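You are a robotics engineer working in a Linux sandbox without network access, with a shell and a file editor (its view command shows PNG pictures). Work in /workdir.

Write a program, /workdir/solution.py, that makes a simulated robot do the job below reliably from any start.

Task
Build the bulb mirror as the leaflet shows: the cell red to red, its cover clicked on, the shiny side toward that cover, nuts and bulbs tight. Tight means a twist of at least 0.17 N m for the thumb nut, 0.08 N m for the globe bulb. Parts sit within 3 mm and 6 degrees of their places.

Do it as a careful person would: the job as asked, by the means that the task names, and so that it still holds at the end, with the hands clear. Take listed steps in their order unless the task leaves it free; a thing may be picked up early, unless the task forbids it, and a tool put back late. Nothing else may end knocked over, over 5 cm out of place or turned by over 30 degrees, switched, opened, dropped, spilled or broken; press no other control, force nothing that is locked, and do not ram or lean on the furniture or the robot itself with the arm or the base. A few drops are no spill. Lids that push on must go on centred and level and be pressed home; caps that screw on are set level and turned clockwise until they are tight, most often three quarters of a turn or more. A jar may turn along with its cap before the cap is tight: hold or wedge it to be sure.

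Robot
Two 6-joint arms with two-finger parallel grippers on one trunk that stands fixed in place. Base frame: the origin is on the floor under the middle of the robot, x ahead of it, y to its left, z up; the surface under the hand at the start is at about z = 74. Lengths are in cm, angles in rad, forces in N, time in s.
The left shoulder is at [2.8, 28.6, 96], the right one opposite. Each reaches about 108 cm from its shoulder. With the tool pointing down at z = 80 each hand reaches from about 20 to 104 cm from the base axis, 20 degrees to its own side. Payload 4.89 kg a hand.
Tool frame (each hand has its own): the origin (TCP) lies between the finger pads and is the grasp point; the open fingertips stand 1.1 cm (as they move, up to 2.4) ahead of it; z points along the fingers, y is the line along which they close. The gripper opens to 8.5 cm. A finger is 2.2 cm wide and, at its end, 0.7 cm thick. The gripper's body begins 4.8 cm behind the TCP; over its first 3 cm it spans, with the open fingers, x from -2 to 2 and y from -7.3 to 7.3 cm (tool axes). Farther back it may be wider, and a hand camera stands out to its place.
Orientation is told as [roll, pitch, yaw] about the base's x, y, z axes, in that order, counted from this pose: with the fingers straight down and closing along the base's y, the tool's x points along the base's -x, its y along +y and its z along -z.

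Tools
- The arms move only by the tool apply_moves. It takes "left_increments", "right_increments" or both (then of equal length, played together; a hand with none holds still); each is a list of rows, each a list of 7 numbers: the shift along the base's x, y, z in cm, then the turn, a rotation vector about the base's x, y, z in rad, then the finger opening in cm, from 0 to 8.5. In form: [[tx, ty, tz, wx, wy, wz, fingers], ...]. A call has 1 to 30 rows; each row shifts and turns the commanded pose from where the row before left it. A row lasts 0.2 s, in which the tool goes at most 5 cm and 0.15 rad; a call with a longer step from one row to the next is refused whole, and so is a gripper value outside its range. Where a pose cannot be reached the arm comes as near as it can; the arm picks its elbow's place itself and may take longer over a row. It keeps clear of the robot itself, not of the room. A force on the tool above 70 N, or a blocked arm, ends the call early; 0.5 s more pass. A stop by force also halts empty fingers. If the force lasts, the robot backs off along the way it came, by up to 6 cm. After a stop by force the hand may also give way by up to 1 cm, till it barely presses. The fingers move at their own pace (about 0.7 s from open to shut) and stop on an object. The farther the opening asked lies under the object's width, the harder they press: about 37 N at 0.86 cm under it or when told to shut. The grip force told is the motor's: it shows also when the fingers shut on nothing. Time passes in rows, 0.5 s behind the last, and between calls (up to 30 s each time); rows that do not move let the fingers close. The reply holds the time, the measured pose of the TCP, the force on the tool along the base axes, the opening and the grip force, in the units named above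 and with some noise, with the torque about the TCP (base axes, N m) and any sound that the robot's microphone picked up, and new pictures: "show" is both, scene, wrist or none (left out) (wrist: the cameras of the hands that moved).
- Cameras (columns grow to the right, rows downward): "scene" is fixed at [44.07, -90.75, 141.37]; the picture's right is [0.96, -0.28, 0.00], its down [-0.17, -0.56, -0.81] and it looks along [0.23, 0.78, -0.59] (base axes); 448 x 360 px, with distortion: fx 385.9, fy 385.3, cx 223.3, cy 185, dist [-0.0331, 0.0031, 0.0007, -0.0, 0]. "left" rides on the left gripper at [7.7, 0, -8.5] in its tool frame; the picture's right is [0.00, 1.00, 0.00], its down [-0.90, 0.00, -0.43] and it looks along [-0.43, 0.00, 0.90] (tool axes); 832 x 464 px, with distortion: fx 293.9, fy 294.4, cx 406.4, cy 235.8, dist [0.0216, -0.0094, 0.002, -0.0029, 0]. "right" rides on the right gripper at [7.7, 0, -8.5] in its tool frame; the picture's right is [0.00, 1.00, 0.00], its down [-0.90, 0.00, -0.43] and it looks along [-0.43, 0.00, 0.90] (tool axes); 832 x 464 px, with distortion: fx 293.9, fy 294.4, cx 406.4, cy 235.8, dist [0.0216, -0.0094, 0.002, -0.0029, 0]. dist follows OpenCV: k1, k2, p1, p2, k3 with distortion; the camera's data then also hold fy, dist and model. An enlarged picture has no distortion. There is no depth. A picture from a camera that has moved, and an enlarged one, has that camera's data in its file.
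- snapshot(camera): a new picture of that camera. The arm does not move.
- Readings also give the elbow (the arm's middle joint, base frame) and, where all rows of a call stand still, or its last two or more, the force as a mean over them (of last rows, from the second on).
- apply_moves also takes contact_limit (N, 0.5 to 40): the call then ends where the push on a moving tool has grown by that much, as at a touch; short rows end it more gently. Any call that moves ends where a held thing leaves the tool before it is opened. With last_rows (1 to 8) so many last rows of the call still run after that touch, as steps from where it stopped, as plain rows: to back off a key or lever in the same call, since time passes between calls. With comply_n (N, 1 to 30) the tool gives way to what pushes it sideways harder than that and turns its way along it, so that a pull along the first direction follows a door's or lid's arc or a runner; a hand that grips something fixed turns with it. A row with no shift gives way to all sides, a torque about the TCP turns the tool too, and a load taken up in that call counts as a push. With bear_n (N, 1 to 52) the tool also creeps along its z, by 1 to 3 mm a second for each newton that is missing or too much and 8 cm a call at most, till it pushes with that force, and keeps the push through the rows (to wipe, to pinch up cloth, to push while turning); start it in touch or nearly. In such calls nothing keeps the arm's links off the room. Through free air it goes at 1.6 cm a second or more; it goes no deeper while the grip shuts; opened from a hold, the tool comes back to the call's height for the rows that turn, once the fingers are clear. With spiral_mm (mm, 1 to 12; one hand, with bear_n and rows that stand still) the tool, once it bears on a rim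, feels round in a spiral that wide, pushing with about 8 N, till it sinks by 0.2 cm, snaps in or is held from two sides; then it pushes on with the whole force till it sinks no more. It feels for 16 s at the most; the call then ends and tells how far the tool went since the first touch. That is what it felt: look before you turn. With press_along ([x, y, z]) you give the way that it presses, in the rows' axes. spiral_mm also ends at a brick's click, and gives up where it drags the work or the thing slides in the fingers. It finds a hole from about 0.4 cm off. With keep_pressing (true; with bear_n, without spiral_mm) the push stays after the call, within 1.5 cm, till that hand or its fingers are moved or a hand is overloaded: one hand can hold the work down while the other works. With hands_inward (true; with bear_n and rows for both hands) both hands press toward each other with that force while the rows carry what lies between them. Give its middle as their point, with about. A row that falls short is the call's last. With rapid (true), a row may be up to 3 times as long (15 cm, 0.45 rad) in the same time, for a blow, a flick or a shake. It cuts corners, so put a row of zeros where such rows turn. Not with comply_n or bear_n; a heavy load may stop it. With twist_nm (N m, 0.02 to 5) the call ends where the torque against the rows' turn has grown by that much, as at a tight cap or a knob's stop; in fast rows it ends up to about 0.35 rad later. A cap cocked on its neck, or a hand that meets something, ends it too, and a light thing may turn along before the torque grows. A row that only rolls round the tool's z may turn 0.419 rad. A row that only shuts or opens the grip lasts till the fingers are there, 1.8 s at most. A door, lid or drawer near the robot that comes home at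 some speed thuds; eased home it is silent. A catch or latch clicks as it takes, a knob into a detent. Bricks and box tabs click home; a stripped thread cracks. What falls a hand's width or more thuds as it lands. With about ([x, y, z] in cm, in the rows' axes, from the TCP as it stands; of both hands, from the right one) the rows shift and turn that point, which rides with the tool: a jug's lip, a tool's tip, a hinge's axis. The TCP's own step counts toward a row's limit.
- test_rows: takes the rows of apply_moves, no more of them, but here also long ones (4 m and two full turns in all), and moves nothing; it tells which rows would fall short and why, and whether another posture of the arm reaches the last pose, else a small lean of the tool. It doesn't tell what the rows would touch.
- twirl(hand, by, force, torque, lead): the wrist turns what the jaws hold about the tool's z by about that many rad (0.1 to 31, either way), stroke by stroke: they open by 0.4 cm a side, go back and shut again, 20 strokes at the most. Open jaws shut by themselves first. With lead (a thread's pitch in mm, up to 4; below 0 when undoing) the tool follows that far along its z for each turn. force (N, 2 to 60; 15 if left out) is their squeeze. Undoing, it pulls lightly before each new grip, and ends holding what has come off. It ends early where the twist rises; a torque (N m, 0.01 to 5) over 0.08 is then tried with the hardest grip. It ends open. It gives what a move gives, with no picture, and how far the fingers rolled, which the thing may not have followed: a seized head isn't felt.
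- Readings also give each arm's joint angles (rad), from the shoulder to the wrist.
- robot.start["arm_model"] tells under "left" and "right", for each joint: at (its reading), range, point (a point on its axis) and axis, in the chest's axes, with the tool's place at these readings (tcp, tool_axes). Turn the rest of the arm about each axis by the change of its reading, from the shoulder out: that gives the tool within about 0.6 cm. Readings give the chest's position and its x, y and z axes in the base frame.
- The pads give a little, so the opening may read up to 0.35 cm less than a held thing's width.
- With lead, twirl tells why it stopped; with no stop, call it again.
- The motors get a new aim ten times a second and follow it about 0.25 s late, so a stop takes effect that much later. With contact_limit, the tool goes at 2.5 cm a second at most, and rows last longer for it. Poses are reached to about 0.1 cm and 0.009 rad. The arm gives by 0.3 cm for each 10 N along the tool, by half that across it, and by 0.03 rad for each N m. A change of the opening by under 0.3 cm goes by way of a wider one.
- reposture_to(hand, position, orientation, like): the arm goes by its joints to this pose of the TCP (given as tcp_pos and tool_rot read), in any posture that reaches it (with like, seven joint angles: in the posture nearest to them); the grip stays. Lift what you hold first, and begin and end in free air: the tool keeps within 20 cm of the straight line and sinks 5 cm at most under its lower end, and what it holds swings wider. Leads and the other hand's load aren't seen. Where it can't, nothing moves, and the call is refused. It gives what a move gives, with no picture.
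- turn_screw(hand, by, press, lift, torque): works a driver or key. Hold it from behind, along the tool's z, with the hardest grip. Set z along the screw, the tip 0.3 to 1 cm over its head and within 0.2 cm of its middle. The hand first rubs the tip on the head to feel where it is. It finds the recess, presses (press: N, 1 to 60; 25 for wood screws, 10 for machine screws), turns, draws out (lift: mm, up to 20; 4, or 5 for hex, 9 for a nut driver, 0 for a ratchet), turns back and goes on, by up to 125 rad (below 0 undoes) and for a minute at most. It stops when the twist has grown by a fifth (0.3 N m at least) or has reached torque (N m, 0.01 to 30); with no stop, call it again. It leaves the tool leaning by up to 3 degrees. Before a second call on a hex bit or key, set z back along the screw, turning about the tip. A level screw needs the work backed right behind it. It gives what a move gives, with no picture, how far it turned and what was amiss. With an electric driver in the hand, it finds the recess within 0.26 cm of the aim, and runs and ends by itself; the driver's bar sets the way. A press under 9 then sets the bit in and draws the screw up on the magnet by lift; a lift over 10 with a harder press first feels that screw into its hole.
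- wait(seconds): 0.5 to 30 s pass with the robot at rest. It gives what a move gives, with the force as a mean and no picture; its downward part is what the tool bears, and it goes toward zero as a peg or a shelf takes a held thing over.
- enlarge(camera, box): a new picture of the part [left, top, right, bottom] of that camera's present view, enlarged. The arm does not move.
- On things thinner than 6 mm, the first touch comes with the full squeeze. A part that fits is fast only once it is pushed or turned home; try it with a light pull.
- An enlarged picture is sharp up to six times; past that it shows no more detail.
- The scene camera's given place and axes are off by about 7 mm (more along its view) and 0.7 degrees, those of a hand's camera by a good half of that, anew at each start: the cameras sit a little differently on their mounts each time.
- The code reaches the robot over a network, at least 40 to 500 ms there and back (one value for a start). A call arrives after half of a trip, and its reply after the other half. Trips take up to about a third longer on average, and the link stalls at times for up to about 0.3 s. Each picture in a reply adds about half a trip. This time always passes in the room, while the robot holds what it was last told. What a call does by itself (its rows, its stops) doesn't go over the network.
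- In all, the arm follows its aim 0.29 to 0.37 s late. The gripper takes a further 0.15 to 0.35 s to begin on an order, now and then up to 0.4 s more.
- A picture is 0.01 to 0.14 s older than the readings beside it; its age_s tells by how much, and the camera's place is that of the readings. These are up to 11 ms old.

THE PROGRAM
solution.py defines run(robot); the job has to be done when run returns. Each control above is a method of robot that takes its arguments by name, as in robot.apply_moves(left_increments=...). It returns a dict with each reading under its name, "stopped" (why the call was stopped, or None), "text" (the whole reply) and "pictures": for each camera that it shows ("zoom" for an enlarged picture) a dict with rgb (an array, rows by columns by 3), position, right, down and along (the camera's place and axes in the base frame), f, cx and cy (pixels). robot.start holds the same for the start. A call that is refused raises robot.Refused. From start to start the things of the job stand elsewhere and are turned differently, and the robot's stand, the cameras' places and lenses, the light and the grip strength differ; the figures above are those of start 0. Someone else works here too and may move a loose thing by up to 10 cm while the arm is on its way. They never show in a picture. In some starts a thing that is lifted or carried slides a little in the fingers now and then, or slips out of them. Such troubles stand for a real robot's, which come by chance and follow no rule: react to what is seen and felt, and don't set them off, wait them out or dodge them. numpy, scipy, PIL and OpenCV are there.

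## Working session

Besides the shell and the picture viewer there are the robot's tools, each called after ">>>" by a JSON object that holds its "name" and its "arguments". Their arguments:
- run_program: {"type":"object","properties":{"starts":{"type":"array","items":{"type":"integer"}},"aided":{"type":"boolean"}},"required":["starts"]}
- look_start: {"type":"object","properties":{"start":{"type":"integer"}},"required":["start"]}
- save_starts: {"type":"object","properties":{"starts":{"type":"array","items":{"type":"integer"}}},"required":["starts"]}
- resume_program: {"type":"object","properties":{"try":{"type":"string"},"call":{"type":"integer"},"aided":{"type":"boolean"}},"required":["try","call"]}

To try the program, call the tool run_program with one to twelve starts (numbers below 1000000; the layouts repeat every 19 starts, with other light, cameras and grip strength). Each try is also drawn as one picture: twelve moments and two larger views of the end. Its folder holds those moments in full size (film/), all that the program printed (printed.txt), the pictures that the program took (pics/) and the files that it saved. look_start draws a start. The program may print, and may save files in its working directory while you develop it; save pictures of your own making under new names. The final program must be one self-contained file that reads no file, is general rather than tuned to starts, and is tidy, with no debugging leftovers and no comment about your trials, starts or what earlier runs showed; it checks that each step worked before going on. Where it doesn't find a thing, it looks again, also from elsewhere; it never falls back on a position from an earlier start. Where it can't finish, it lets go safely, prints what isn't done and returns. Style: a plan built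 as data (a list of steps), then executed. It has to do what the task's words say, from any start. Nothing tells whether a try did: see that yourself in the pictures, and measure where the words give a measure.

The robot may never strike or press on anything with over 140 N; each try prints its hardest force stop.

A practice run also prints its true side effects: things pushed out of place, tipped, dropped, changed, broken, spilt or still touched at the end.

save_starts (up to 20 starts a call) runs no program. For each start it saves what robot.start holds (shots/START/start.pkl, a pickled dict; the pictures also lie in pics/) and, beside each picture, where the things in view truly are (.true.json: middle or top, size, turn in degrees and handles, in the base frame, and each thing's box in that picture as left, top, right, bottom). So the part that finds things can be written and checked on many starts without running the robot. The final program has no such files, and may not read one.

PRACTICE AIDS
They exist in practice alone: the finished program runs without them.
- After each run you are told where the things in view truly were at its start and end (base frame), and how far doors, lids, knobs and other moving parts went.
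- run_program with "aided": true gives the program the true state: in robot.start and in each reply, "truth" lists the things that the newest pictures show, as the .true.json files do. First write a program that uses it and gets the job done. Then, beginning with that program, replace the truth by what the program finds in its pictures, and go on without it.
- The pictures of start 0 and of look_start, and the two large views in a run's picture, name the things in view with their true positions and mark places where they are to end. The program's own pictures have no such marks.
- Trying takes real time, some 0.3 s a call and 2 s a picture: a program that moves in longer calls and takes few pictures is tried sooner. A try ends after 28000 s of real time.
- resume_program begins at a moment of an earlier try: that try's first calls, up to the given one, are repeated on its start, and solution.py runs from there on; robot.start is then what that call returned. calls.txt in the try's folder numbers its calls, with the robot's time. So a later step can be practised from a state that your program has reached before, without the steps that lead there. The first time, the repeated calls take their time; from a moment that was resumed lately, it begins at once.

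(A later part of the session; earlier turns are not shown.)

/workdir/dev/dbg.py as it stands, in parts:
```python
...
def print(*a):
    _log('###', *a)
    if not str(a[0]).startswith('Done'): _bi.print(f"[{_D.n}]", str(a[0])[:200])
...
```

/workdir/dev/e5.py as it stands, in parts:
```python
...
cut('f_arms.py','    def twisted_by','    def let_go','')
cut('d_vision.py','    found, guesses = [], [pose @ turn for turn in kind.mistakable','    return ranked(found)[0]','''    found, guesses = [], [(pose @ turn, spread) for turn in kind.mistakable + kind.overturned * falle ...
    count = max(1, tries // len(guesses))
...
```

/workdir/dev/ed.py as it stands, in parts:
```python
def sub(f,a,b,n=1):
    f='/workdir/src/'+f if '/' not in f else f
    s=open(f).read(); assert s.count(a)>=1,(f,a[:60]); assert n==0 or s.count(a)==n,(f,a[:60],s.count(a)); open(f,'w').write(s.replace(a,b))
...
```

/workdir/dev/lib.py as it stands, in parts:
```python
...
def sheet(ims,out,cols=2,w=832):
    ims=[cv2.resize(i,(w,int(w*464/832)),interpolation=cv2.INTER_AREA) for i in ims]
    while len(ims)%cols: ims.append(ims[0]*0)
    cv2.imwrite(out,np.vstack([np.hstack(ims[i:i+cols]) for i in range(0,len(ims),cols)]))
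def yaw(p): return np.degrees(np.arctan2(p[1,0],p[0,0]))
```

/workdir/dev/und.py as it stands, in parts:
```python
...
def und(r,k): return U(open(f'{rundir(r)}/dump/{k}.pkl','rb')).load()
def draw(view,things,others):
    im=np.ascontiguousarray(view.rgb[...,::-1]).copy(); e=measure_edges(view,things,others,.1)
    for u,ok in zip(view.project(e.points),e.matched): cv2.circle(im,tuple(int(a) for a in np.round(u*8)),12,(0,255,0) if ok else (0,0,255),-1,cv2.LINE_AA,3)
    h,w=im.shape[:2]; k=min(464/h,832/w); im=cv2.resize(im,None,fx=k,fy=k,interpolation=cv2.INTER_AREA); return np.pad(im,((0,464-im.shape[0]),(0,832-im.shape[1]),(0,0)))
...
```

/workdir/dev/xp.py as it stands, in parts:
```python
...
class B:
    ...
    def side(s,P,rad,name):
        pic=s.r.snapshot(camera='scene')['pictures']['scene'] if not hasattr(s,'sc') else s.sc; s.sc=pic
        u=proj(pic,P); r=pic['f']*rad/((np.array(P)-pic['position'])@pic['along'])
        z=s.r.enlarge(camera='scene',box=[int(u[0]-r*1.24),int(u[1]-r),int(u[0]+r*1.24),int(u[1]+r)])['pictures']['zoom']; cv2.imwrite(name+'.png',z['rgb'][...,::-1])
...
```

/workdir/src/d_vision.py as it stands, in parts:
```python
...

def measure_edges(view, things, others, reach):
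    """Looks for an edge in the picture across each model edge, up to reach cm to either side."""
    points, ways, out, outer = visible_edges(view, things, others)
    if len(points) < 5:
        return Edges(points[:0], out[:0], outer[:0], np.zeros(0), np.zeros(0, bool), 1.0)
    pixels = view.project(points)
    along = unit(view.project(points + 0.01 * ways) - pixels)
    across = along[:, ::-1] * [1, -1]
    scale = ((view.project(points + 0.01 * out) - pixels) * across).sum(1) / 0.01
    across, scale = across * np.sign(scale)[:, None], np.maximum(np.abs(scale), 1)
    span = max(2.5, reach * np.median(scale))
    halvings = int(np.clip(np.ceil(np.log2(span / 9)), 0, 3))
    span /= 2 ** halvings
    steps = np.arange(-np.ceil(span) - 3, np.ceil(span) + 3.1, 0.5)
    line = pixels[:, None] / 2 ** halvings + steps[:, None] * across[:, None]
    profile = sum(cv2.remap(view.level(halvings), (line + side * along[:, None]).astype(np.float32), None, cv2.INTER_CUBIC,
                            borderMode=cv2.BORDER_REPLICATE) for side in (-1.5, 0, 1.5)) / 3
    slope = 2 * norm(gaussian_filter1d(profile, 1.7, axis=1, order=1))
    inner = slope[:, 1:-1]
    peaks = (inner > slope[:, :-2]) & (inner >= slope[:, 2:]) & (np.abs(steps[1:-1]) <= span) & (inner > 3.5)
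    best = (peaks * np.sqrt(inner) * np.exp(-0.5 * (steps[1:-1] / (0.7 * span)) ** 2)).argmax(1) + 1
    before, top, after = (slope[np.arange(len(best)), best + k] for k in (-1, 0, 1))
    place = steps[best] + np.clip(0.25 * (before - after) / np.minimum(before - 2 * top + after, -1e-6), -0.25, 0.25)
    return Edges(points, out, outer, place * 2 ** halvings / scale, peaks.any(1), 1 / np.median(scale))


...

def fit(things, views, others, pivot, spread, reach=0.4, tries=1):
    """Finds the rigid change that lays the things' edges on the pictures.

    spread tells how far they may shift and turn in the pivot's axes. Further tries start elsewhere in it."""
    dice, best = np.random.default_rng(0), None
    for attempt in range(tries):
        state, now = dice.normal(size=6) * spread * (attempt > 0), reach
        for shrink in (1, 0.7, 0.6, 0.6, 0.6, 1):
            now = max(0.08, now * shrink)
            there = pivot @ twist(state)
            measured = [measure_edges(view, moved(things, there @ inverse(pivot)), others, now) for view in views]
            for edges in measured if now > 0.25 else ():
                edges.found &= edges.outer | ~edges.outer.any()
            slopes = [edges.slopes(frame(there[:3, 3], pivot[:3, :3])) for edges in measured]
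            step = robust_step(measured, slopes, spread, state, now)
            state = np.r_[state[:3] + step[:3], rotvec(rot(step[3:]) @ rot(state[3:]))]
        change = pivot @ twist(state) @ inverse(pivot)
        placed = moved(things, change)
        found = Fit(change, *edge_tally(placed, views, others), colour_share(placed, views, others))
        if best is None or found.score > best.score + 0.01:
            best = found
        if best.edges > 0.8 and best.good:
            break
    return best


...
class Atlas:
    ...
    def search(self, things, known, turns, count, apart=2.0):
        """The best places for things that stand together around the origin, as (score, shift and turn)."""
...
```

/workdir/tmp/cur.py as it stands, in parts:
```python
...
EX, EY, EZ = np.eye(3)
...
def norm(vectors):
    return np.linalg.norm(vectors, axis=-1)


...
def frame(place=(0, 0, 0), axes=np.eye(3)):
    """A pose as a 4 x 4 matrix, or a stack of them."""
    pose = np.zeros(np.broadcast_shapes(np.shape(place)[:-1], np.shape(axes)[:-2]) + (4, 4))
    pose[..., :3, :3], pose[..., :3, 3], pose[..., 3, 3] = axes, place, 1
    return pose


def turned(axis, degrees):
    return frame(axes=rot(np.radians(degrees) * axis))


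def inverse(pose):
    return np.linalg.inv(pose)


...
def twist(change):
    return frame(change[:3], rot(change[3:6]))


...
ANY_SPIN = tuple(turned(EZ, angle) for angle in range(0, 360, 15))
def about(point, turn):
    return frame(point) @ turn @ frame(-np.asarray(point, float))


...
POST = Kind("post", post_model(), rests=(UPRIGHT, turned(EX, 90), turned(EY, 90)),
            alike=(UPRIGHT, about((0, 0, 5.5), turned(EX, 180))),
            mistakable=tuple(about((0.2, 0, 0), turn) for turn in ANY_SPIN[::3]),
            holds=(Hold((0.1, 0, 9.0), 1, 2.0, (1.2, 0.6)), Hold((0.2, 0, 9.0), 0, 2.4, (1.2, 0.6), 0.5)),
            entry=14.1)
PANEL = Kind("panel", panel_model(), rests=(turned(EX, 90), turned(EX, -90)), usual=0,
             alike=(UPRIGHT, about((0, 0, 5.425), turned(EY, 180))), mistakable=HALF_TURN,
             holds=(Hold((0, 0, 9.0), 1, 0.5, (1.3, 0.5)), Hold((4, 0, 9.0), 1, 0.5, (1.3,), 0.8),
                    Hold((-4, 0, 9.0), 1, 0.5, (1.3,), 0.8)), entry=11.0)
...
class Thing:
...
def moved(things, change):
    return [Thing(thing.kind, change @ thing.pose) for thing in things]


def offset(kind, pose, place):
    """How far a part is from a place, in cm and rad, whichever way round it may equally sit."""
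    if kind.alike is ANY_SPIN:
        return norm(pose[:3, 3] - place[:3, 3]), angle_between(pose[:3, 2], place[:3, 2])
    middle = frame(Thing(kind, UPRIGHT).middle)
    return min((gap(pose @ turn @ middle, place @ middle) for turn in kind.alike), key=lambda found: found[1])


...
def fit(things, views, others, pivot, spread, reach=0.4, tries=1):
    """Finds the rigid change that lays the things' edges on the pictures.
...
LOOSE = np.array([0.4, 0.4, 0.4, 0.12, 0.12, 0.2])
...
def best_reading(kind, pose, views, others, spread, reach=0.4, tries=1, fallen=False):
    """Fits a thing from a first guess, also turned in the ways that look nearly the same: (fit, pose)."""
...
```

```bash
cd /workdir && grep -E "FIT(119|12[0-9]) |###|nut at" runs/018_start33/log.txt | grep -v Done | cut -c1-200; echo; grep -E "FIT(8[3-9]|9[0-9]|10[0-9]) |###|  panel at|IN " runs/018_start30/log.txt | grep -v Done | cut -c1-200 | sed -n 1,60p
```

```text
     nut at [ 65.75 -49.25  74.45] yaw -0.0 tilt 9.1 TRUE d[0.15 0.25 0.45] yaw 151.0 tilt 21
     nut at [ 46.17 -16.22  74.45] yaw 0.6 tilt 9.1 TRUE d[0.23 0.32 0.15] yaw -43.0 tilt 0
  IN nut at [ 57.35 -17.99  92.2 ] yaw 29.8 tilt 0.1 TRUE d[ 0.05 -0.01  0.  ] yaw -13.0 tilt 1
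  FIT119 nut 2v e0.96(105) c0.56 moved 0.05/1.3 at [ 57.58 -18.01  89.61] yaw 0.3 tilt 1.3 TRUE d[ 0.02  0.01 -0.01] yaw -36.0 tilt 0 screw>measure_seated>fit
  FIT120 nut 1v e0.54(64) c0.94 moved 0.11/3.5 at [ 66.17 -49.06  74.44] yaw 0.4 tilt 13.0 TRUE d[-0.27  0.06  0.46] yaw 151.0 tilt 22 inspect>best_reading>fit
  FIT121 nut 9v e0.67(130) c0.95 moved 0.10/4.2 at [ 66.08 -49.01  74.39] yaw -0.6 tilt 9.6 TRUE d[-0.18  0.01  0.51] yaw 151.0 tilt 22 inspect>refine>fit
  FIT122 nut 9v e0.68(130) c0.95 moved 0.10/4.4 at [ 66.08 -49.01  74.39] yaw -0.6 tilt 9.4 TRUE d[-0.18  0.01  0.51] yaw 151.0 tilt 22 inspect>refine>fit
  FIT124 nut 2v e0.40(106) c0.97 moved 0.07/3.9 at [ 66.03 -49.05  74.39] yaw 0.4 tilt 12.3 TRUE d[-0.13  0.05  0.51] yaw 151.0 tilt 22 take_hold>refine>fit
  FIT125 nut 2v e0.43(105) c0.97 moved 0.04/1.9 at [ 66.08 -49.04  74.42] yaw -0.5 tilt 7.6 TRUE d[-0.18  0.04  0.48] yaw 151.0 tilt 22 take_hold>refine>fit
### At the second nut: the nut is not where it was.
  FIT126 nut 1v e0.90(58) c0.94 moved 0.44/27.2 at [ 65.93 -48.91  74.82] yaw 5.2 tilt 20.1 TRUE d[-0.03 -0.09  0.08] yaw 151.0 tilt 22 inspect>best_reading>fit
  FIT127 nut 1v e0.94(59) c0.94 moved 0.11/1.8 at [ 65.88 -48.97  74.89] yaw 6.0 tilt 21.6 TRUE d[ 0.02 -0.03  0.01] yaw 151.0 tilt 22 inspect>refine>fit
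  FIT128 nut 1v e0.94(59) c0.94 moved 0.11/1.8 at [ 65.88 -48.97  74.89] yaw 6.0 tilt 21.6 TRUE d[ 0.02 -0.03  0.01] yaw 151.0 tilt 22 inspect>refine>fit
  IN nut at [57.52  1.99 92.35] yaw 30.6 tilt 0.4 TRUE d[-0.02 -0.09 -0.05] yaw -179.0 tilt 1

     panel at [61.78 33.59 80.  ] yaw -75.4 tilt 0.7 TRUE d[-0.28  0.31 -0.1 ] yaw -76.0 tilt 0
  IN cell at [53.83  1.2  92.56] yaw 27.1 tilt 90.2 TRUE d[-0.03  0.   -0.06] yaw -92.0 tilt 11
  IN -> True rel [-0.05 -0.    0.77]
  IN cover at [53.85  1.09 92.91] yaw 88.5 tilt 0.3 TRUE d[ 0.05  0.01 -0.11] yaw 88.0 tilt 0
  IN -> True rel [ 0.   -0.    1.06]
  IN post at [57.97 -8.72 97.04] yaw 88.0 tilt 0.3 TRUE d[-0.07  0.12  0.06] yaw 89.0 tilt 0
  IN -> True rel [ 0.06  0.01 13.5 ]
  IN post at [58.39 10.78 97.13] yaw -91.5 tilt 0.2 TRUE d[ 0.01  0.02 -0.03] yaw -92.0 tilt 0
  IN -> True rel [-0.07 -0.07 13.48]
  IN panel at [58.21  0.98 96.99] yaw -91.4 tilt 0.2 TRUE d[-0.01  0.12  0.01] yaw -91.0 tilt 0
  IN -> True rel [-0.01 -0.09 10.4 ]
  FIT83 foot 4v e0.92(915) c0.91 moved 0.05/0.0 at [56.22  1.08 82.11] yaw -91.4 tilt 0.0 TRUE d[-0.02  0.02  0.09] yaw -91.0 tilt 0 measure_seated>follow_foot>fit
  FIT84 panel 4v e0.69(67) c0.96 moved 0.54/0.6 at [58.24  0.98 81.12] yaw -91.2 tilt 0.6 TRUE d[0.06 0.12 0.48] yaw -91.0 tilt 0 measure_seated>fit
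### The panel is 0.51 cm and 1 degrees off its seat.
  FIT85 panel 2v e0.84(35) c0.83 moved 0.19/1.0 at [58.08  0.96 81.22] yaw -90.8 tilt 0.9 TRUE d[0.22 0.14 0.38] yaw -91.0 tilt 0 inspect>best_reading>fit
  FIT86 panel 2v e0.48(49) c0.75 moved 0.31/3.9 at [58.38  0.85 81.4 ] yaw 87.6 tilt 3.7 TRUE d[-0.08  0.25  0.2 ] yaw -91.0 tilt 0 inspect>best_reading>fit
  FIT87 panel 6v e0.69(121) c0.96 moved 0.39/4.8 at [58.26  1.22 81.19] yaw -91.4 tilt 5.6 TRUE d[ 0.04 -0.12  0.41] yaw -91.0 tilt 0 inspect>refine>fit
  FIT88 panel 6v e0.56(126) c0.96 moved 0.16/0.9 at [58.15  1.13 81.26] yaw -91.1 tilt 0.1 TRUE d[ 0.15 -0.03  0.34] yaw -91.0 tilt 0 inspect>refine>fit
  FIT90 panel 4v e0.84(89) c0.75 moved 0.43/0.9 at [58.25  1.58 81.46] yaw -91.2 tilt 4.7 TRUE d[ 0.05 -0.48  0.14] yaw -91.0 tilt 0 take_hold>refine>fit
  FIT91 panel 4v e0.85(89) c0.75 moved 0.50/1.4 at [58.25  1.62 81.52] yaw -91.2 tilt 4.2 TRUE d[ 0.05 -0.52  0.08] yaw -91.0 tilt 0 take_hold>refine>fit
  FIT92 foot 4v e0.90(906) c0.92 moved 0.35/0.4 at [56.25  0.73 82.13] yaw -91.7 tilt 0.0 TRUE d[0.05 0.07 0.07] yaw -92.0 tilt 0 measure_seated>follow_foot>fit
  FIT93 panel 4v e0.75(85) c0.96 moved 0.31/0.3 at [58.25  0.55 81.16] yaw -91.5 tilt 0.2 TRUE d[0.05 0.05 0.54] yaw -91.0 tilt 0 measure_seated>fit
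### The panel is 0.48 cm and 0 degrees off its seat.
### The panel is looked for anew.
     panel at [58.32  0.53 81.77] yaw -91.1 tilt 0.5 TRUE d[-0.02  0.07 -0.07] yaw -91.0 tilt 0
  FIT95 panel 1v e0.74(32) c0.96 moved 0.05/3.1 at [58.3   0.49 81.82] yaw -89.5 tilt 2.3 TRUE d[ 0.    0.11 -0.12] yaw -91.0 tilt 0 inspect>best_reading>fit
  FIT96 panel 1v e0.81(83) c0.04 moved 0.29/2.2 at [58.46  0.29 81.92] yaw 88.9 tilt 2.4 TRUE d[-0.16  0.31 -0.22] yaw -91.0 tilt 0 inspect>best_reading>fit
  FIT97 panel 9v e0.84(136) c0.99 moved 0.18/2.7 at [58.3   0.7  81.84] yaw -91.3 tilt 0.5 TRUE d[-0.   -0.1  -0.14] yaw -91.0 tilt 0 inspect>refine>fit
  FIT98 panel 9v e0.84(141) c0.99 moved 0.01/2.8 at [58.3   0.54 81.82] yaw -91.3 tilt 0.4 TRUE d[-0.    0.06 -0.12] yaw -91.0 tilt 0 inspect>refine>fit
  FIT100 panel 3v e0.92(82) c0.96 moved 0.27/0.7 at [58.25  0.48 81.69] yaw -91.4 tilt 0.3 TRUE d[0.05 0.12 0.01] yaw -91.0 tilt 0 take_hold>refine>fit
  FIT101 panel 3v e0.79(69) c0.96 moved 0.16/0.7 at [58.41  0.7  81.97] yaw -91.4 tilt 1.1 TRUE d[-0.11 -0.1  -0.27] yaw -91.0 tilt 0 take_hold>refine>fit
  FIT102 foot 4v e0.87(904) c0.90 moved 0.09/0.2 at [56.28  0.74 82.1 ] yaw -91.7 tilt 0.0 TRUE d[0.02 0.06 0.1 ] yaw -92.0 tilt 0 measure_seated>follow_foot>fit
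  FIT103 panel 4v e0.87(117) c0.96 moved 0.17/1.1 at [58.12  0.78 81.67] yaw -91.5 tilt 1.1 TRUE d[ 0.08 -0.08 -0.07] yaw -92.0 tilt 0 measure_seated>fit
  FIT104 light bar 1v e0.93(218) c0.75 moved 0.08/0.6 at [43.58 24.58 76.69] yaw -35.8 tilt 6.3 TRUE d[-0.08  0.12  0.01] yaw -36.0 tilt 6 inspect>best_reading>fit
  FIT105 light bar 9v e0.90(436) c0.86 moved 0.06/0.3 at [43.55 24.62 76.73] yaw -36.0 tilt 6.3 TRUE d[-0.05  0.08 -0.03] yaw -36.0 tilt 6 inspect>refine>fit
  FIT106 light bar 9v e0.90(436) c0.86 moved 0.06/0.3 at [43.55 24.62 76.73] yaw -36.0 tilt 6.2 TRUE d[-0.05  0.08 -0.03] yaw -36.0 tilt 6 inspect>refine>fit
  FIT108 light bar 3v e0.97(412) c0.77 moved 0.04/0.1 at [43.55 24.65 76.73] yaw -35.9 tilt 6.2 TRUE d[-0.05  0.05 -0.03] yaw -36.0 tilt 6 take_hold>refine>fit
  FIT109 light bar 3v e0.97(412) c0.77 moved 0.04/0.1 at [43.55 24.65 76.73] yaw -35.9 tilt 6.2 TRUE d[-0.05  0.05 -0.03] yaw -36.0 tilt 6 take_hold>refine>fit
  IN light bar at [58.33  0.65 93.21] yaw -92.0 tilt 0.3 TRUE d[-0.03  0.05  0.09] yaw -92.0 tilt 0
  IN -> True rel [0.06 0.05 2.53]
  IN nut at [57.94 -9.42 92.18] yaw 43.2 tilt 0.2 TRUE d[ 0.06  0.12 -0.08] yaw -137.0 tilt 1
  IN -> True rel [-0.01 -0.02  0.06]
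  IN nut at [58.96 10.24 92.3 ] yaw 12.5 tilt 0.3 TRUE d[0.04 0.06 0.  ] yaw 166.0 tilt 0
  IN -> True rel [ 0.03 -0.05  0.05]
  IN bulb at [58.53  0.21 93.84] yaw -2.9 tilt 0.2 TRUE d[0.07 0.09 0.06] yaw 89.0 tilt 0
  IN -> True rel [-0.03  0.06 -0.03]
### At the second bulb: the fingers met something on the way to the bulb.
  IN bulb at [58.18 -4.95 93.74] yaw 57.2 tilt 0.2 TRUE d[ 0.02  0.05 -0.04] yaw -147.0 tilt 0
  IN -> True rel [0.04 0.03 0.01]
### The bulb is looked for anew.
     panel at [58.49  0.23 81.62] yaw -92.8 tilt 0.0 TRUE d[-0.09  0.07 -0.02] yaw -93.0 tilt 0
  IN bulb at [58.71  5.39 93.82] yaw -48.0 tilt 0.2 TRUE d[-0.01  0.11 -0.02] yaw -33.0 tilt 1
  IN -> True rel [ 0.03  0.01 -0.01]
```

```bash
cd /workdir/dev && export OMP_NUM_THREADS=1 OPENBLAS_NUM_THREADS=1 && cat > t_insp.py <<'E'
from und import *
R='018_start44'
def show(tag,r,pose,kind): 
    t=Thing(kind,pose); print(tag,f'e{r.edges:.2f}({r.shown:.0f}) c{r.colour:.2f}',t.middle,f'{yaw(pose):.1f}')
d=und(R,67); e=und(R,72); f=und(R,77); g=und(R,83); others=d['others']
true=frame((48.5,39.63,74.5))@turned(EZ,-171)
r=fit([Thing(POST,true)],d['views'][-1:]+e['views'],others,frame(Thing(POST,true).middle),LOOSE*.5,.3); true=r.change@true; show('true',r,true,POST)
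rng=np.random.default_rng(1)
for name,views in (('v1',d['views'][-1:]),('v2',e['views']),('v3',f['views']),('v4',g['views']),('v1+v2',d['views'][-1:]+e['views'])):
  for tries in (4,32):
    ok=0;es=[];t0=time.time()
    for k in range(8):
        guess=frame(rng.normal(size=3)*[.3,.3,.15])@true@turned(EZ,rng.uniform(-180,180))
        r,p=best_reading(POST,guess,views,others,LOOSE*.5,.4,tries)
        good=offset(POST,p,true); o=good[0]<.25 and good[1]<.1; ok+=o; es.append(f"{r.edges:.2f}{'' if o else '!'}")
    print(name,tries,ok,es,f'{(time.time()-t0)/8:.1f}s')
for R,k in (('018_start30',84),('018_start30',93)):
    d=und(R,k)
    for reach,tries in ((.3,5),(.12,1)):
        r=fit(d['things'],d['views'],d['others'],d['pivot'],d['spread'],reach,tries); show(f'{k} {reach}',r,r.change@d['things'][0].pose,PANEL)
E
python t_insp.py
```

```text
true e0.98(330) c0.93 [48.34 39.68 80.02] -171.3
v1 4 5 ['0.64!', '0.60!', '0.98', '0.98', '0.98', '0.98', '0.54!', '0.98'] 0.3s
v1 32 2 ['0.54!', '0.98', '0.98', '0.76!', '0.62!', '0.98!', '0.63!', '0.75!'] 1.1s
v2 4 5 ['0.69!', '0.96', '0.96', '0.62!', '0.80!', '0.96', '0.88', '0.89'] 0.3s
v2 32 4 ['0.82!', '0.96', '0.95!', '0.96', '0.96', '0.96', '0.57!', '0.68!'] 1.2s
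v3 4 6 ['0.97', '0.91', '0.97', '0.62!', '0.97', '0.96', '0.96', '0.75!'] 0.4s
v3 32 6 ['0.97', '0.84!', '0.96', '0.70!', '0.96', '0.97', '0.96', '0.97'] 1.2s
v4 4 4 ['0.96!', '0.97', '0.97', '0.71!', '0.70!', '0.68!', '0.97', '0.97'] 0.3s
v4 32 4 ['0.97', '0.71!', '0.72!', '0.70!', '0.97', '0.59!', '0.97', '0.97'] 1.2s
v1+v2 4 4 ['0.98', '0.98', '0.98', '0.66!', '0.65!', '0.98', '0.61!', '0.65!'] 0.6s
v1+v2 32 5 ['0.70!', '0.98', '0.98', '0.77!', '0.98', '0.98', '0.70!', '0.98'] 2.2s
84 0.3 e0.69(67) c0.96 [58.25  0.98 82.19] -91.2
84 0.12 e0.60(108) c0.96 [58.19  1.04 82.78] -91.3
93 0.3 e0.75(85) c0.96 [58.26  0.55 82.23] -91.5
93 0.12 e0.73(86) c0.96 [58.26  0.72 82.37] -91.6
```

```bash
cd /workdir/dev && export OMP_NUM_THREADS=1 OPENBLAS_NUM_THREADS=1 && cat > t_insp.py <<'E'
from und import *
import dataclasses
R='018_start44'
def show(tag,r,pose,kind): 
    t=Thing(kind,pose); print(tag,f'e{r.edges:.2f}({r.shown:.0f}) c{r.colour:.2f}',t.middle,f'{yaw(pose):.1f}')
d=und(R,67); e=und(R,72); f=und(R,77); g=und(R,83); others=d['others']
true=frame((48.5,39.63,74.5))@turned(EZ,-171)
r=fit([Thing(POST,true)],d['views'][-1:]+e['views'],others,frame(Thing(POST,true).middle),LOOSE*.5,.3); true=r.change@true; show('true',r,true,POST)
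P24=dataclasses.replace(POST,mistakable=tuple(about((0.2, 0, 0), turn) for turn in ANY_SPIN))
for tag,K,spread,reach,tries in (('8 L 32',POST,LOOSE,.4,32),('8 L .6',POST,LOOSE,.6,8),('24 .5',P24,LOOSE*.5,.4,1),('24 L',P24,LOOSE,.4,1),('24 L .6',P24,LOOSE,.6,1),('24 L 72',P24,LOOSE,.4,72)):
  rng=np.random.default_rng(1);ok=0;es=[];t0=time.time()
  for name,views in (('v1',d['views'][-1:]),('v2',e['views']),('v3',f['views']),('v4',g['views'])):
    for k in range(8):
        guess=frame(rng.normal(size=3)*[.3,.3,.15])@true@turned(EZ,rng.uniform(-180,180))
        r,p=best_reading(K,guess,views,others,spread,reach,tries)
        good=offset(POST,p,true); o=good[0]<.4 and good[1]<.15; ok+=o
        if not o: es.append(f"{r.edges:.2f}")
  print(tag,ok,'/32',es,f'{(time.time()-t0)/32:.1f}s')
E
python t_insp.py; sed -n '/def post_model/,/return/p;/def outline/,/return p/p' ../src/b_models.py
```

```text
true e0.98(330) c0.93 [48.34 39.68 80.02] -171.3
8 L 32 20 /32 ['0.65', '0.75', '0.68', '0.84', '0.65', '0.72', '0.73', '0.70', '0.75', '0.71', '0.62', '0.68'] 1.2s
8 L .6 15 /32 ['0.73', '0.69', '0.74', '0.69', '0.84', '0.67', '0.73', '0.73', '0.64', '0.64', '0.67', '0.73', '0.82', '0.71', '0.83', '0.62', '0.76'] 0.3s
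24 .5 21 /32 ['0.64', '0.64', '0.54', '0.86', '0.69', '0.66', '0.78', '0.79', '0.80', '0.65', '0.67'] 0.9s
24 L 20 /32 ['0.75', '0.75', '0.68', '0.84', '0.80', '0.69', '0.70', '0.64', '0.72', '0.71', '0.62', '0.68'] 1.0s
24 L .6 22 /32 ['0.73', '0.75', '0.66', '0.67', '0.70', '0.73', '0.70', '0.71', '0.62', '0.76'] 1.1s
24 L 72 20 /32 ['0.75', '0.75', '0.68', '0.84', '0.80', '0.72', '0.70', '0.64', '0.72', '0.71', '0.62', '0.68'] 2.7s
    def outline(self, eye):
        """The edges that face an eye: points, directions, outward normals, and which are on the silhouette."""
        points, ways, first, second = (self.edges[:, k:k + 3] for k in (0, 3, 6, 9))
        rounding = self.edges[:, 12]
        sight = unit(points - eye)
        out = unit(np.cross(ways, sight))
        out *= np.where(((first + second) * out).sum(1) < 0, -1, 1)[:, None]
        facing = np.sort([(first * sight).sum(1), (second * sight).sum(1)], 0)
        outer = ~first.any(1) | ((facing[0] < -0.06) & (facing[1] > 0))
        shown = outer | ((rounding == 0) & (facing[1] < -0.1))
        found = [((points + out * rounding[:, None])[shown], ways[shown], out[shown], outer[shown])]
        for middle, radius in self.balls:
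            sight, ratio = unit(middle - eye), radius / norm(middle - eye)
            across = unit(np.cross(sight, [0.6, 0.64, 0.48]))
            out = circle(40) @ np.array([across, np.cross(sight, across), sight]) * np.sqrt(1 - ratio ** 2) - ratio * sight
            found.append((middle + radius * out, unit(np.cross(sight, out)), out, np.ones(40, bool)))
        return [np.concatenate(column) for column in zip(*found)]


class Solids:
    """The solids of several models, each at its pose."""

    def __init__(self, placed, margin=0.0):
        placed = list(placed)
        rows = np.vstack([np.zeros((0, 8))] + [model.solids for model, _ in placed])
        poses = np.array([pose for model, pose in placed for _ in model.solids]).reshape(-1, 4, 4)
        self.kind, self.half, self.rounding = rows[:, 0], rows[:, 4:7] + margin, rows[:, 7]
        self.axes = poses[:, :3, :3]
        self.middle = (poses @ np.c_[rows[:, 1:4], np.ones(len(rows))][..., None])[:, :3, 0]

    def __add__(self, other):
        both = Solids([])
        vars(both).update({name: np.concatenate([column, vars(other)[name]]) for name, column in vars(self).items()})
        return both

    def distance(self, points, far=3.0):
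        """How far each point is from the nearest solid, up to far."""
        flat = points.reshape(-1, 3)
        nearest = np.full(len(flat), far)
        extent = (np.abs(self.axes) @ self.half[..., None])[..., 0] + far
        near = ((self.middle + extent > flat.min(0)) & (self.middle - extent < flat.max(0))).all(1)
        for k in np.flatnonzero(near):
            close = np.flatnonzero((np.abs(flat - self.middle[k]) < extent[k]).all(1))
            local, half = np.abs((flat[close] - self.middle[k]) @ self.axes[k]), self.half[k]
            if self.kind[k] == BOX:
                over = local - half
            elif self.kind[k] == ROD:
                over = np.c_[norm(local[:, :2]) - half[0], local[:, 2] - half[2]]
            else:
                over = norm(local)[:, None] - half[0]
            nearest[close] = np.minimum(nearest[close], norm(np.maximum(over, 0)) + np.minimum(over.max(1), 0))
        return nearest.reshape(points.shape[:-1])

    def hides(self, points, eye, grow):
        """Which points are hidden from the eye by the solids, grown by a margin."""
        if not len(points) or not len(self.kind):
            return np.zeros(len(points), bool)
        way = points.mean(0) - eye
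        along = np.clip((self.middle - eye) @ way / (way @ way), 0, 1)
        near = norm(eye + along[:, None] * way - self.middle) < norm(self.half) + norm(points - eye - way).max() + 1
        kind, axes = self.kind[near, None], self.axes[near]
        half = (self.half + grow - 0.42 * self.rounding[:, None] * (grow < 0))[near, None]
        start, ray = (points - self.middle[near, None]) @ axes, (eye - points) @ axes + 1e-9
        ends = (-half - start) / ray, (half - start) / ray
        enter, leave = np.minimum(*ends).max(2), np.maximum(*ends).min(2)
        across = np.where(kind[..., None] == ROD, [1, 1, 0], 1)
        start, ray = start * across, ray * across
        length = (ray * ray).sum(2)
        closest = -(start * ray).sum(2) / length
        inside = closest ** 2 - ((start * start).sum(2) - half[..., 0] ** 2) / length
        chord = np.where(kind == BOX, np.inf, np.sqrt(np.maximum(inside, 0)))
        enter, leave = np.maximum(enter, closest - chord), np.minimum(leave, closest + chord)
        return ((leave > np.maximum(enter, 0)) & (enter < 1)).any(0)


def tip_reach(opening):
    """How far the fingertips stand ahead of the TCP."""
    return float(np.interp(opening, (2, 3.3, 5, 6, 8.5), (2.42, 2.33, 2.1, 1.9, 1.1)))


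@lru_cache(maxsize=None)
def gripper_model(opening):
    model, tip, pad = Model(), tip_reach(opening), opening / 2
    for side in (-1, 1):
        model.solid([-1.1, side * pad, tip - 3.75], [1.1, side * (pad + 0.7), tip])
        model.solid([-1.1, side * (pad + 0.7), tip - 4.3], [1.1, side * (pad + 1.4), tip - 0.65])
        model.solid([-2, side * pad, -4.8], [2, side * (pad + 3.3), tip - 4.3])
    model.solid([-2, -7.4, -10], [2, 7.4, -4.8])
    model.solid([-3.75, -3.75, -16], [3.75, 3.75, -8], ROD)
    model.solid([-5.5, -1.5, -12.3], [-3, 1.5, -8.5])
    return model


def camera_model():
    model = Model()
    model.solid([3, -2, -12], [9.3, 2, -8])
    return model


def foot_model():
    model = Model()
    model.box([-11.8, -4.5, 0], [11.8, 4.5, 2.2], 0.42, standing=True)
    for side in (-1, 1):
        model.rod(10 * side, 2, 3.2, 14.3, 0.3)
        model.rod(10 * side, 2, 14.3, 16.0, 0.29)
        model.solid([10 * side - 0.25, 1.75, 16], [10 * side + 0.25, 2.25, 16.3], ROD)
        model.box([3.345 * side, -3.69, 2.2], [3.635 * side, -1.11, 3.9], 0.11, standing=True)
        model.solid([1.8 * side, -3.6, 2.2], [2.4 * side, -1.2, 3.6])
        model.solid([9.3 * side, 0.7, 2.2], [10.7 * side, 3.3, 3.0])
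        for end in (-1, 1):
            model.line([5 * side + 0.09 * end, -2.4 + 0.09 * side, 2.21], [5 * side + 0.5 * end, -2.4 + 0.09 * side, 2.21], EZ)
            model.line([5 * side + 0.09 * end, -2.4 - 0.09 * side, 2.21], [5 * side + 0.5 * end, -2.4 - 0.09 * side, 2.21], EZ)
    model.paint("white", lattice((-11, -7.5, 7.5, 11), (-3.6, -1), [2.2]))
    model.paint("white", lattice((-7.5, -4, 0, 4, 7.5), (0.5, 3.6), [2.2]))
    model.paint("red", lattice([3.49], (-3.1, -2.4, -1.7), (3.0, 3.6)))
    model.paint("dark", lattice([-3.49], (-3.1, -2.4, -1.7), [3.3]))
    return model


def cell_model():
    model = Model()
    model.rod(0, 0, -3.2, 3.2, 0.9, (-1, 1), 0.05)
    model.edge(0.9 * circle(32) + 2.06 * EZ, np.cross(EZ, circle(32)), circle(32), circle(32))
    model.paint("teal", lattice([0], [0], np.linspace(-2.7, 1.2, 6)))
    model.paint("red", lattice([0], [0], (2.5, 2.8)))
    return model


def cover_model():
    model = Model()
    model.box([-4, -1.65, 0], [4, 1.65, 2.3])
    model.solid([-3.8, -1.45, 2.3], [3.8, 1.45, 2.5])
    for side in (-1, 1):
        for z, normal in ((2.5, EZ), (0, -EZ)):
            model.line([-3.8, 1.45 * side, z], [3.8, 1.45 * side, z], normal)
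            model.line([3.8 * side, -1.45, z], [3.8 * side, 1.45, z], normal)
    model.paint("pink", lattice(np.linspace(-3.4, 3.4, 5), (-1.1, 1.1), (0.8, 1.9)))
    return model


def post_model():
def post_model():
    model = Model()
    model = Model()
    model.solid([-1, -1, 0], [0.7, 1, 11])
    model.solid([-1, -1, 0], [0.7, 1, 11])
    for z, normal in ((0, -EZ), (11, EZ)):
    for z, normal in ((0, -EZ), (11, EZ)):
        model.line([-1, -1, z], [-1, 1, z], normal, -EX)
        model.line([-1, -1, z], [-1, 1, z], normal, -EX)
        model.line([0.71, -0.4, z], [0.71, 0.4, z], normal)
        model.line([0.71, -0.4, z], [0.71, 0.4, z], normal)
        model.ring(z * EZ, 0.52, normal)
        model.ring(z * EZ, 0.52, normal)
    for side in (-1, 1):
    for side in (-1, 1):
        model.solid([0.7, 0.5 * side, 0], [1.4, side, 11])
        model.solid([0.7, 0.5 * side, 0], [1.4, side, 11])
        model.line([-1, side, 0], [-1, side, 11], -EX, side * EY)
        model.line([-1, side, 0], [-1, side, 11], -EX, side * EY)
        model.line([1.4, side, 0], [1.4, side, 11], EX, side * EY)
        model.line([1.4, side, 0], [1.4, side, 11], EX, side * EY)
        model.line([1.4, 0.315 * side, 1], [1.4, 0.315 * side, 10], EX)
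        model.line([1.4, 0.315 * side, 1], [1.4, 0.315 * side, 10], EX)
        for z, normal in ((0, -EZ), (11, EZ)):
        for z, normal in ((0, -EZ), (11, EZ)):
            model.line([-1, side, z], [1.4, side, z], normal, side * EY)
            model.line([-1, side, z], [1.4, side, z], normal, side * EY)
            model.line([1.4, side, z], [1.4, 0.55 * side, z], normal, EX)
            model.line([1.4, side, z], [1.4, 0.55 * side, z], normal, EX)
        model.line([0.71, 0.5 * side, 11], [1.4, 0.5 * side, 11], EZ)
        model.line([0.71, 0.5 * side, 11], [1.4, 0.5 * side, 11], EZ)
    model.paint("pink", lattice((-0.5, 0.7), (-0.6, 0.6), np.linspace(0.8, 10.2, 5)))
    model.paint("pink", lattice((-0.5, 0.7), (-0.6, 0.6), np.linspace(0.8, 10.2, 5)))
    return model
    return model


def panel_model():
    model = Model()
    model.box([-9.15, -0.25, 0], [9.15, 0.25, 10.85], 0.02)
    mirror = [[-8.88, -0.25, 0.26], [8.88, -0.25, 0.26], [8.88, -0.25, 10.6], [-8.88, -0.25, 10.6]]
    for k in range(4):
        model.line(mirror[k - 1], mirror[k], -EY)
    face = lattice((-7, -2.5, 2.5, 7), [0], (4, 6.5, 9))
    model.paint("dark", face + 0.25 * EY, EY)
    model.paint("shiny", face - 0.25 * EY, -EY)
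    return model


def bar_model():
    model = Model()
    model.box([-11.4, -1.5, 0], [11.4, 1.5, 1.75])
    for x in (-10, 10):
        model.ring(np.array([x, 0, 1.75]), 0.36, EZ, count=12)
    for x in (-5.2, 0, 5.2):
        model.rod(x, 0, 1.75, 3.2, 1.13, [1], 0.05)
        model.ring(np.array([x, 0, 3.2]), 0.9, EZ, count=12)
        model.paint("copper", [x, 0, 2.7] + 0.6 * circle(3))
    model.paint("white", lattice((-10.9, -9, -7.5, -2.6, 2.6, 7.5, 9, 10.9), (-0.9, 0.9), [1.4]))
    return model


def nut_model():
    model = Model(0.15)
    model.rod(0, 0, 0.28, 1.265, 1.235, (-1, 1))
    model.rod(0, 0, 0, 0.28, 0.7, [-1])
    model.ring(1.265 * EZ, 0.34, EZ, count=12)
    model.paint("brass", 0.8 * circle(8) + 0.8 * EZ)
    return model


def bulb_model():
    model = Model(0.1)
    model.ball(GLOBE, 1.4)
    model.rod(0, 0, 1.24, 2.0, 0.9, [-1])
    model.rod(0, 0, 0.3, 1.24, 0.7, [-1])
    model.solid([-0.4, -0.4, 0], [0.4, 0.4, 0.3], ROD)
    model.paint("cream", np.vstack([0.85 * circle(8), NONE]) + GLOBE)
    model.paint("milky", 0.55 * circle(6) + 1.4 * EZ)
    return model


def leaflet_model():
    """In the frame of its sheet, which leans back; the stand behind it is taken as solid."""
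    model = Model(1.0)
    model.solid([-21, 0.05, 0], [21, 17, 30.6])
    corners = [[-21, 0, 0], [21, 0, 0], [21, 0, 30.6], [-21, 0, 30.6]]
    for k in range(4):
        model.line(corners[k - 1], corners[k], -EY)
    model.paint("paper", lattice((-20.3, -10, 0, 10, 20.3), [0], (0.7, 4, 10, 18)))
    model.paint("ground", lattice(np.linspace(-20, 20, 7), [-0.8], [-0.4]))
    model.paint("ground", lattice((-22, 22), [0], (0, 1.5, 3, 6)))
    return model


def tray_model(furniture):
    model = Model(0.5)
    model.solid([-12, -12, 0], [12, 12, 0.5])
    for side in (-1, 1):
        model.solid([11.5 * side, -12, 0], [12 * side, 12, 0.9])
        model.solid([-12, 11.5 * side, 0], [12, 12 * side, 0.9])
        model.line([12 * side, -11.3, 0.7], [12 * side, 11.3, 0.7], EZ)
        model.line([-11.3, 12 * side, 0.7], [11.3, 12 * side, 0.7], EZ)
        if furniture == "cups":
            model.solid([6.1 * side - 0.3, 0.3, 0.5], [6.1 * side + 0.3, 0.9, 1.6], ROD)
            for y in (-7.8, -5.6):
                model.solid([2.05 * side - 6.15, y, 0.5], [2.05 * side - 5.85, y + 0.2, 1.1])
        else:
            model.box([7.2 * side, -8.3, 0.5], [8.2 * side, -4.1, 1.5], standing=True)
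            model.solid([4.6 * side, 8.6, 0.5], [6.4 * side, 9.8, 3.5])
    for x in (-7.2, 0, 7.2) if furniture == "cups" else ():
        model.rod(x, 7.7, 0.5, 2, 1.2, [1])
        model.ring(np.array([x, 7.7, 2]), 0.85, EZ, count=12)
    model.paint("tray", lattice(np.linspace(-11, 11, 5), np.linspace(-11, 11, 5), [0.5]))
    return model
```

```bash
cd /workdir && cp -r src tmp/src_v18 && cd dev && export OMP_NUM_THREADS=1 OPENBLAS_NUM_THREADS=1 && nproc && python - <<'E'
from ed import *
sub('d_vision.py','def measure_edges(view, things, others, reach):\n    """Looks for an edge in the picture across each model edge, up to reach cm to either side."""','def measure_edges(view, things, others, reach, by_hue=False):\n    """Looks for an edge in the picture, or in its hue alone, across each model edge, up to reach cm to either side."""')
sub('d_vision.py','    slope = 2 * norm(gaussian_filter1d','    if by_hue:\n        profile = 500 * (profile + 10) / (profile + 10).sum(2, keepdims=True)\n    slope = 2 * norm(gaussian_filter1d')
sub('d_vision.py','def fit(things, views, others, pivot, spread, reach=0.4, tries=1):','HUE = [0]\ndef fit(things, views, others, pivot, spread, reach=0.4, tries=1):')
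sub('d_vision.py','others, now) for view in views]','others, now, now > 0.25 and HUE[0] and attempt % 2 < HUE[0]) for view in views]')
E
cat ed.py | head; cat > t_hue.py <<'E'
from und import *
import re,collections,multiprocessing as mp
cv2.setNumThreads(1)
jobs=[]
for f in sorted(glob.glob('/workdir/runs/01[78]_*/log.txt')):
    for l in open(f):
        m=re.match(r'\s+FIT(\d+) ([a-z ]+) (\d+)v e([\d.]+)\((\d+)\) c([\d.]+).*TRUE d\[([^\]]*)\].* (\S+)$',l)
        if m and float(m[4])>.76 and np.linalg.norm([float(x) for x in m[7].split()])<.2 and re.search('inspect>best|find_load|measure_seated>fit|check_foot',m[8]):
            jobs.append((f.split('/')[-2],int(m[1]),m[2],m[8].split('>')[-2]))
def job(j):
    d=und(j[0],j[1]); T=moved(d['things'],d['result'].change); piv=d['result'].change@d['pivot']; out=[]
    rng=np.random.default_rng(j[1])
    for rep in range(3):
        ch=piv@twist(rng.normal(size=6)*d['spread']*(1.3 if 'best' in j[3] else .8)*(rep>0))@inverse(piv); row=[]
        for h in (0,2):
            cur.HUE[0]=h
            r=fit(moved(T,ch),d['views'],d['others'],ch@piv,d['spread'],max(.3,d['reach']),1)
            row.append(r.edges>d['result'].edges-.06)
        out.append(row+[any(row)])
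    return j,np.array(out)
D=collections.defaultdict(list)
with mp.Pool(4) as p:
    for j,o in p.imap_unordered(job,jobs[::1],4): D[j[3],j[2]].append(o)
for k in sorted(D):
    a=np.array(D[k]); print(k,len(a),'from true',a[:,0].mean(0).round(2),'perturbed',a[:,1:].mean((0,1)).round(2))
E
time python t_hue.py
```

```text
1
def sub(f,a,b,n=1):
    f='/workdir/src/'+f if '/' not in f else f
    s=open(f).read(); assert s.count(a)>=1,(f,a[:60]); assert n==0 or s.count(a)==n,(f,a[:60],s.count(a)); open(f,'w').write(s.replace(a,b))
def cut(f,a,z,b):
    f='/workdir/src/'+f if '/' not in f else f
    s=open(f).read(); i=s.index(a); j=s.index(z,i) if z else len(s); open(f,'w').write(s[:i]+b+s[j:])
('best_reading', 'bulb') 38 from true [1.   0.97 1.  ] perturbed [0.72 0.76 0.84]
('best_reading', 'cell') 13 from true [1. 1. 1.] perturbed [0.42 0.54 0.54]
('best_reading', 'cover') 7 from true [0.86 0.86 0.86] perturbed [0.86 0.93 0.93]
('best_reading', 'light bar') 10 from true [1. 1. 1.] perturbed [0.2  0.3  0.35]
('best_reading', 'nut') 21 from true [1. 1. 1.] perturbed [0.76 0.95 0.95]
('best_reading', 'panel') 11 from true [1. 1. 1.] perturbed [0.   0.14 0.14]
('best_reading', 'post') 27 from true [1.   0.96 1.  ] perturbed [0.37 0.78 0.78]
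('find_load', 'bulb') 37 from true [1.   0.95 1.  ] perturbed [0.62 0.69 0.77]
('find_load', 'cell') 10 from true [1. 1. 1.] perturbed [0.9 0.9 0.9]
('find_load', 'cover') 16 from true [1. 1. 1.] perturbed [0.97 1.   1.  ]
('find_load', 'light bar') 10 from true [1. 1. 1.] perturbed [0.4 0.6 0.6]
('find_load', 'nut') 22 from true [1. 1. 1.] perturbed [0.64 0.8  0.8 ]
('find_load', 'panel') 11 from true [1. 1. 1.] perturbed [0.68 0.82 0.82]
('find_load', 'post') 21 from true [1. 1. 1.] perturbed [0.43 0.67 0.67]
('follow_foot', 'foot') 415 from true [0.99 0.98 1.  ] perturbed [0.58 0.75 0.77]
('measure_seated', 'bulb') 60 from true [1. 1. 1.] perturbed [0.83 0.88 0.9 ]
('measure_seated', 'cell') 11 from true [1. 1. 1.] perturbed [1. 1. 1.]
('measure_seated', 'cover') 11 from true [1. 1. 1.] perturbed [0.95 1.   1.  ]
('measure_seated', 'light bar') 10 from true [1. 1. 1.] perturbed [1. 1. 1.]
('measure_seated', 'nut') 40 from true [1. 1. 1.] perturbed [0.84 0.9  0.91]
('measure_seated', 'panel') 7 from true [0.71 0.71 0.86] perturbed [0.57 0.57 0.64]
('measure_seated', 'post') 21 from true [1. 1. 1.] perturbed [0.95 1.   1.  ]
real	6m44.805s
user	12m46.696s
sys	0m29.381s
```

```bash
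cd /workdir/dev && export OMP_NUM_THREADS=1 OPENBLAS_NUM_THREADS=1 && python - <<'E'
from und import *
ims=[]
for R,k in (('018_start30',84),):
    d=und(R,k); print(d['things'][0].pose)
    ims+=[draw(v,d['things'],d['others']) for v in d['views']]
sheet(ims,'/workdir/tmp/a.png',2,832)
E
grep -h -A0 -E "FIT[0-9]+ panel .*measure_seated" ../runs/01[6-8]*/log.txt | cut -c1-150
```

```text
[[-0.02  1.    0.   58.21]
 [-1.   -0.02  0.    1.04]
 [ 0.   -0.    1.   76.23]
 [ 0.    0.    0.    1.  ]]
  FIT60 panel 4v e0.87(107) c0.73 moved 0.19/0.5 at [65.67  0.4  81.8 ] yaw -153.9 tilt 0.5 TRUE d[-0.07 -0.1  -0.2 ] yaw -154.0 tilt 0 measure_seated
--
  FIT55 panel 4v e0.97(142) c0.84 moved 0.11/0.5 at [ 54.16 -10.51  81.69] yaw 94.4 tilt 0.5 TRUE d[-0.06  0.11 -0.09] yaw 94.0 tilt 0 measure_seated>
--
  FIT55 panel 4v e0.82(108) c0.82 moved 0.14/0.6 at [63.13  1.79 81.83] yaw -92.5 tilt 0.6 TRUE d[ 0.07 -0.09 -0.23] yaw -92.0 tilt 0 measure_seated>f
--
  FIT55 panel 4v e0.77(110) c0.96 moved 0.23/1.8 at [58.68  5.52 81.44] yaw -94.5 tilt 1.8 TRUE d[ 0.02 -0.12  0.16] yaw -95.0 tilt 0 measure_seated>f
--
  FIT85 panel 4v e0.94(93) c0.58 moved 0.04/0.7 at [63.   15.   81.66] yaw -57.4 tilt 0.7 TRUE d[ 0.    0.1  -0.06] yaw -57.0 tilt 0 measure_seated>fi
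--
  FIT85 panel 4v e0.91(71) c0.96 moved 0.06/0.2 at [52.91  1.45 81.62] yaw 159.5 tilt 0.1 TRUE d[-0.11  0.05 -0.02] yaw 160.0 tilt 0 measure_seated>fi
--
  FIT83 panel 4v e0.86(98) c0.76 moved 0.18/0.8 at [55.46  1.06 81.78] yaw -176.8 tilt 0.8 TRUE d[-0.06  0.04 -0.18] yaw -177.0 tilt 0 measure_seated>
--
  FIT84 panel 4v e0.69(67) c0.96 moved 0.54/0.6 at [58.24  0.98 81.12] yaw -91.2 tilt 0.6 TRUE d[0.06 0.12 0.48] yaw -91.0 tilt 0 measure_seated>fit
--
  FIT93 panel 4v e0.75(85) c0.96 moved 0.31/0.3 at [58.25  0.55 81.16] yaw -91.5 tilt 0.2 TRUE d[0.05 0.05 0.54] yaw -91.0 tilt 0 measure_seated>fit
--
  FIT103 panel 4v e0.87(117) c0.96 moved 0.17/1.1 at [58.12  0.78 81.67] yaw -91.5 tilt 1.1 TRUE d[ 0.08 -0.08 -0.07] yaw -92.0 tilt 0 measure_seated>
--
  FIT87 panel 4v e0.87(137) c0.97 moved 0.28/0.9 at [50.33 -0.03 81.72] yaw 31.5 tilt 0.8 TRUE d[-0.23 -0.07 -0.12] yaw 32.0 tilt 0 measure_seated>fit
--
  FIT96 panel 5v e0.90(104) c0.96 moved 0.17/0.3 at [50.11 -0.05 81.68] yaw 32.2 tilt 0.2 TRUE d[-0.21 -0.15 -0.08] yaw 32.0 tilt 0 measure_seated>fit
--
  FIT89 panel 4v e0.95(146) c0.88 moved 0.14/0.5 at [57.47 -8.05 81.74] yaw -89.9 tilt 0.5 TRUE d[ 0.03  0.05 -0.14] yaw -90.0 tilt 0 measure_seated>f
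--
  FIT88 panel 4v e0.80(83) c0.96 moved 0.23/0.7 at [49.62 -8.23 81.86] yaw -174.0 tilt 0.7 TRUE d[ 0.08  0.03 -0.26] yaw -174.0 tilt 0 measure_seated>
--
  FIT84 panel 4v e0.84(108) c0.96 moved 0.19/1.2 at [57.61 10.29 81.78] yaw 54.5 tilt 1.1 TRUE d[-0.21 -0.09 -0.18] yaw 55.0 tilt 0 measure_seated>fit
--
  FIT88 panel 4v e0.95(85) c0.97 moved 0.05/0.1 at [ 53.32 -17.96  81.68] yaw 177.0 tilt 0.1 TRUE d[-0.02  0.06 -0.08] yaw 177.0 tilt 0 measure_seated
--
  FIT83 panel 4v e0.95(107) c0.89 moved 0.12/0.8 at [66.44 -7.13 81.7 ] yaw -81.4 tilt 0.7 TRUE d[ 0.06  0.03 -0.1 ] yaw -82.0 tilt 0 measure_seated>f
```

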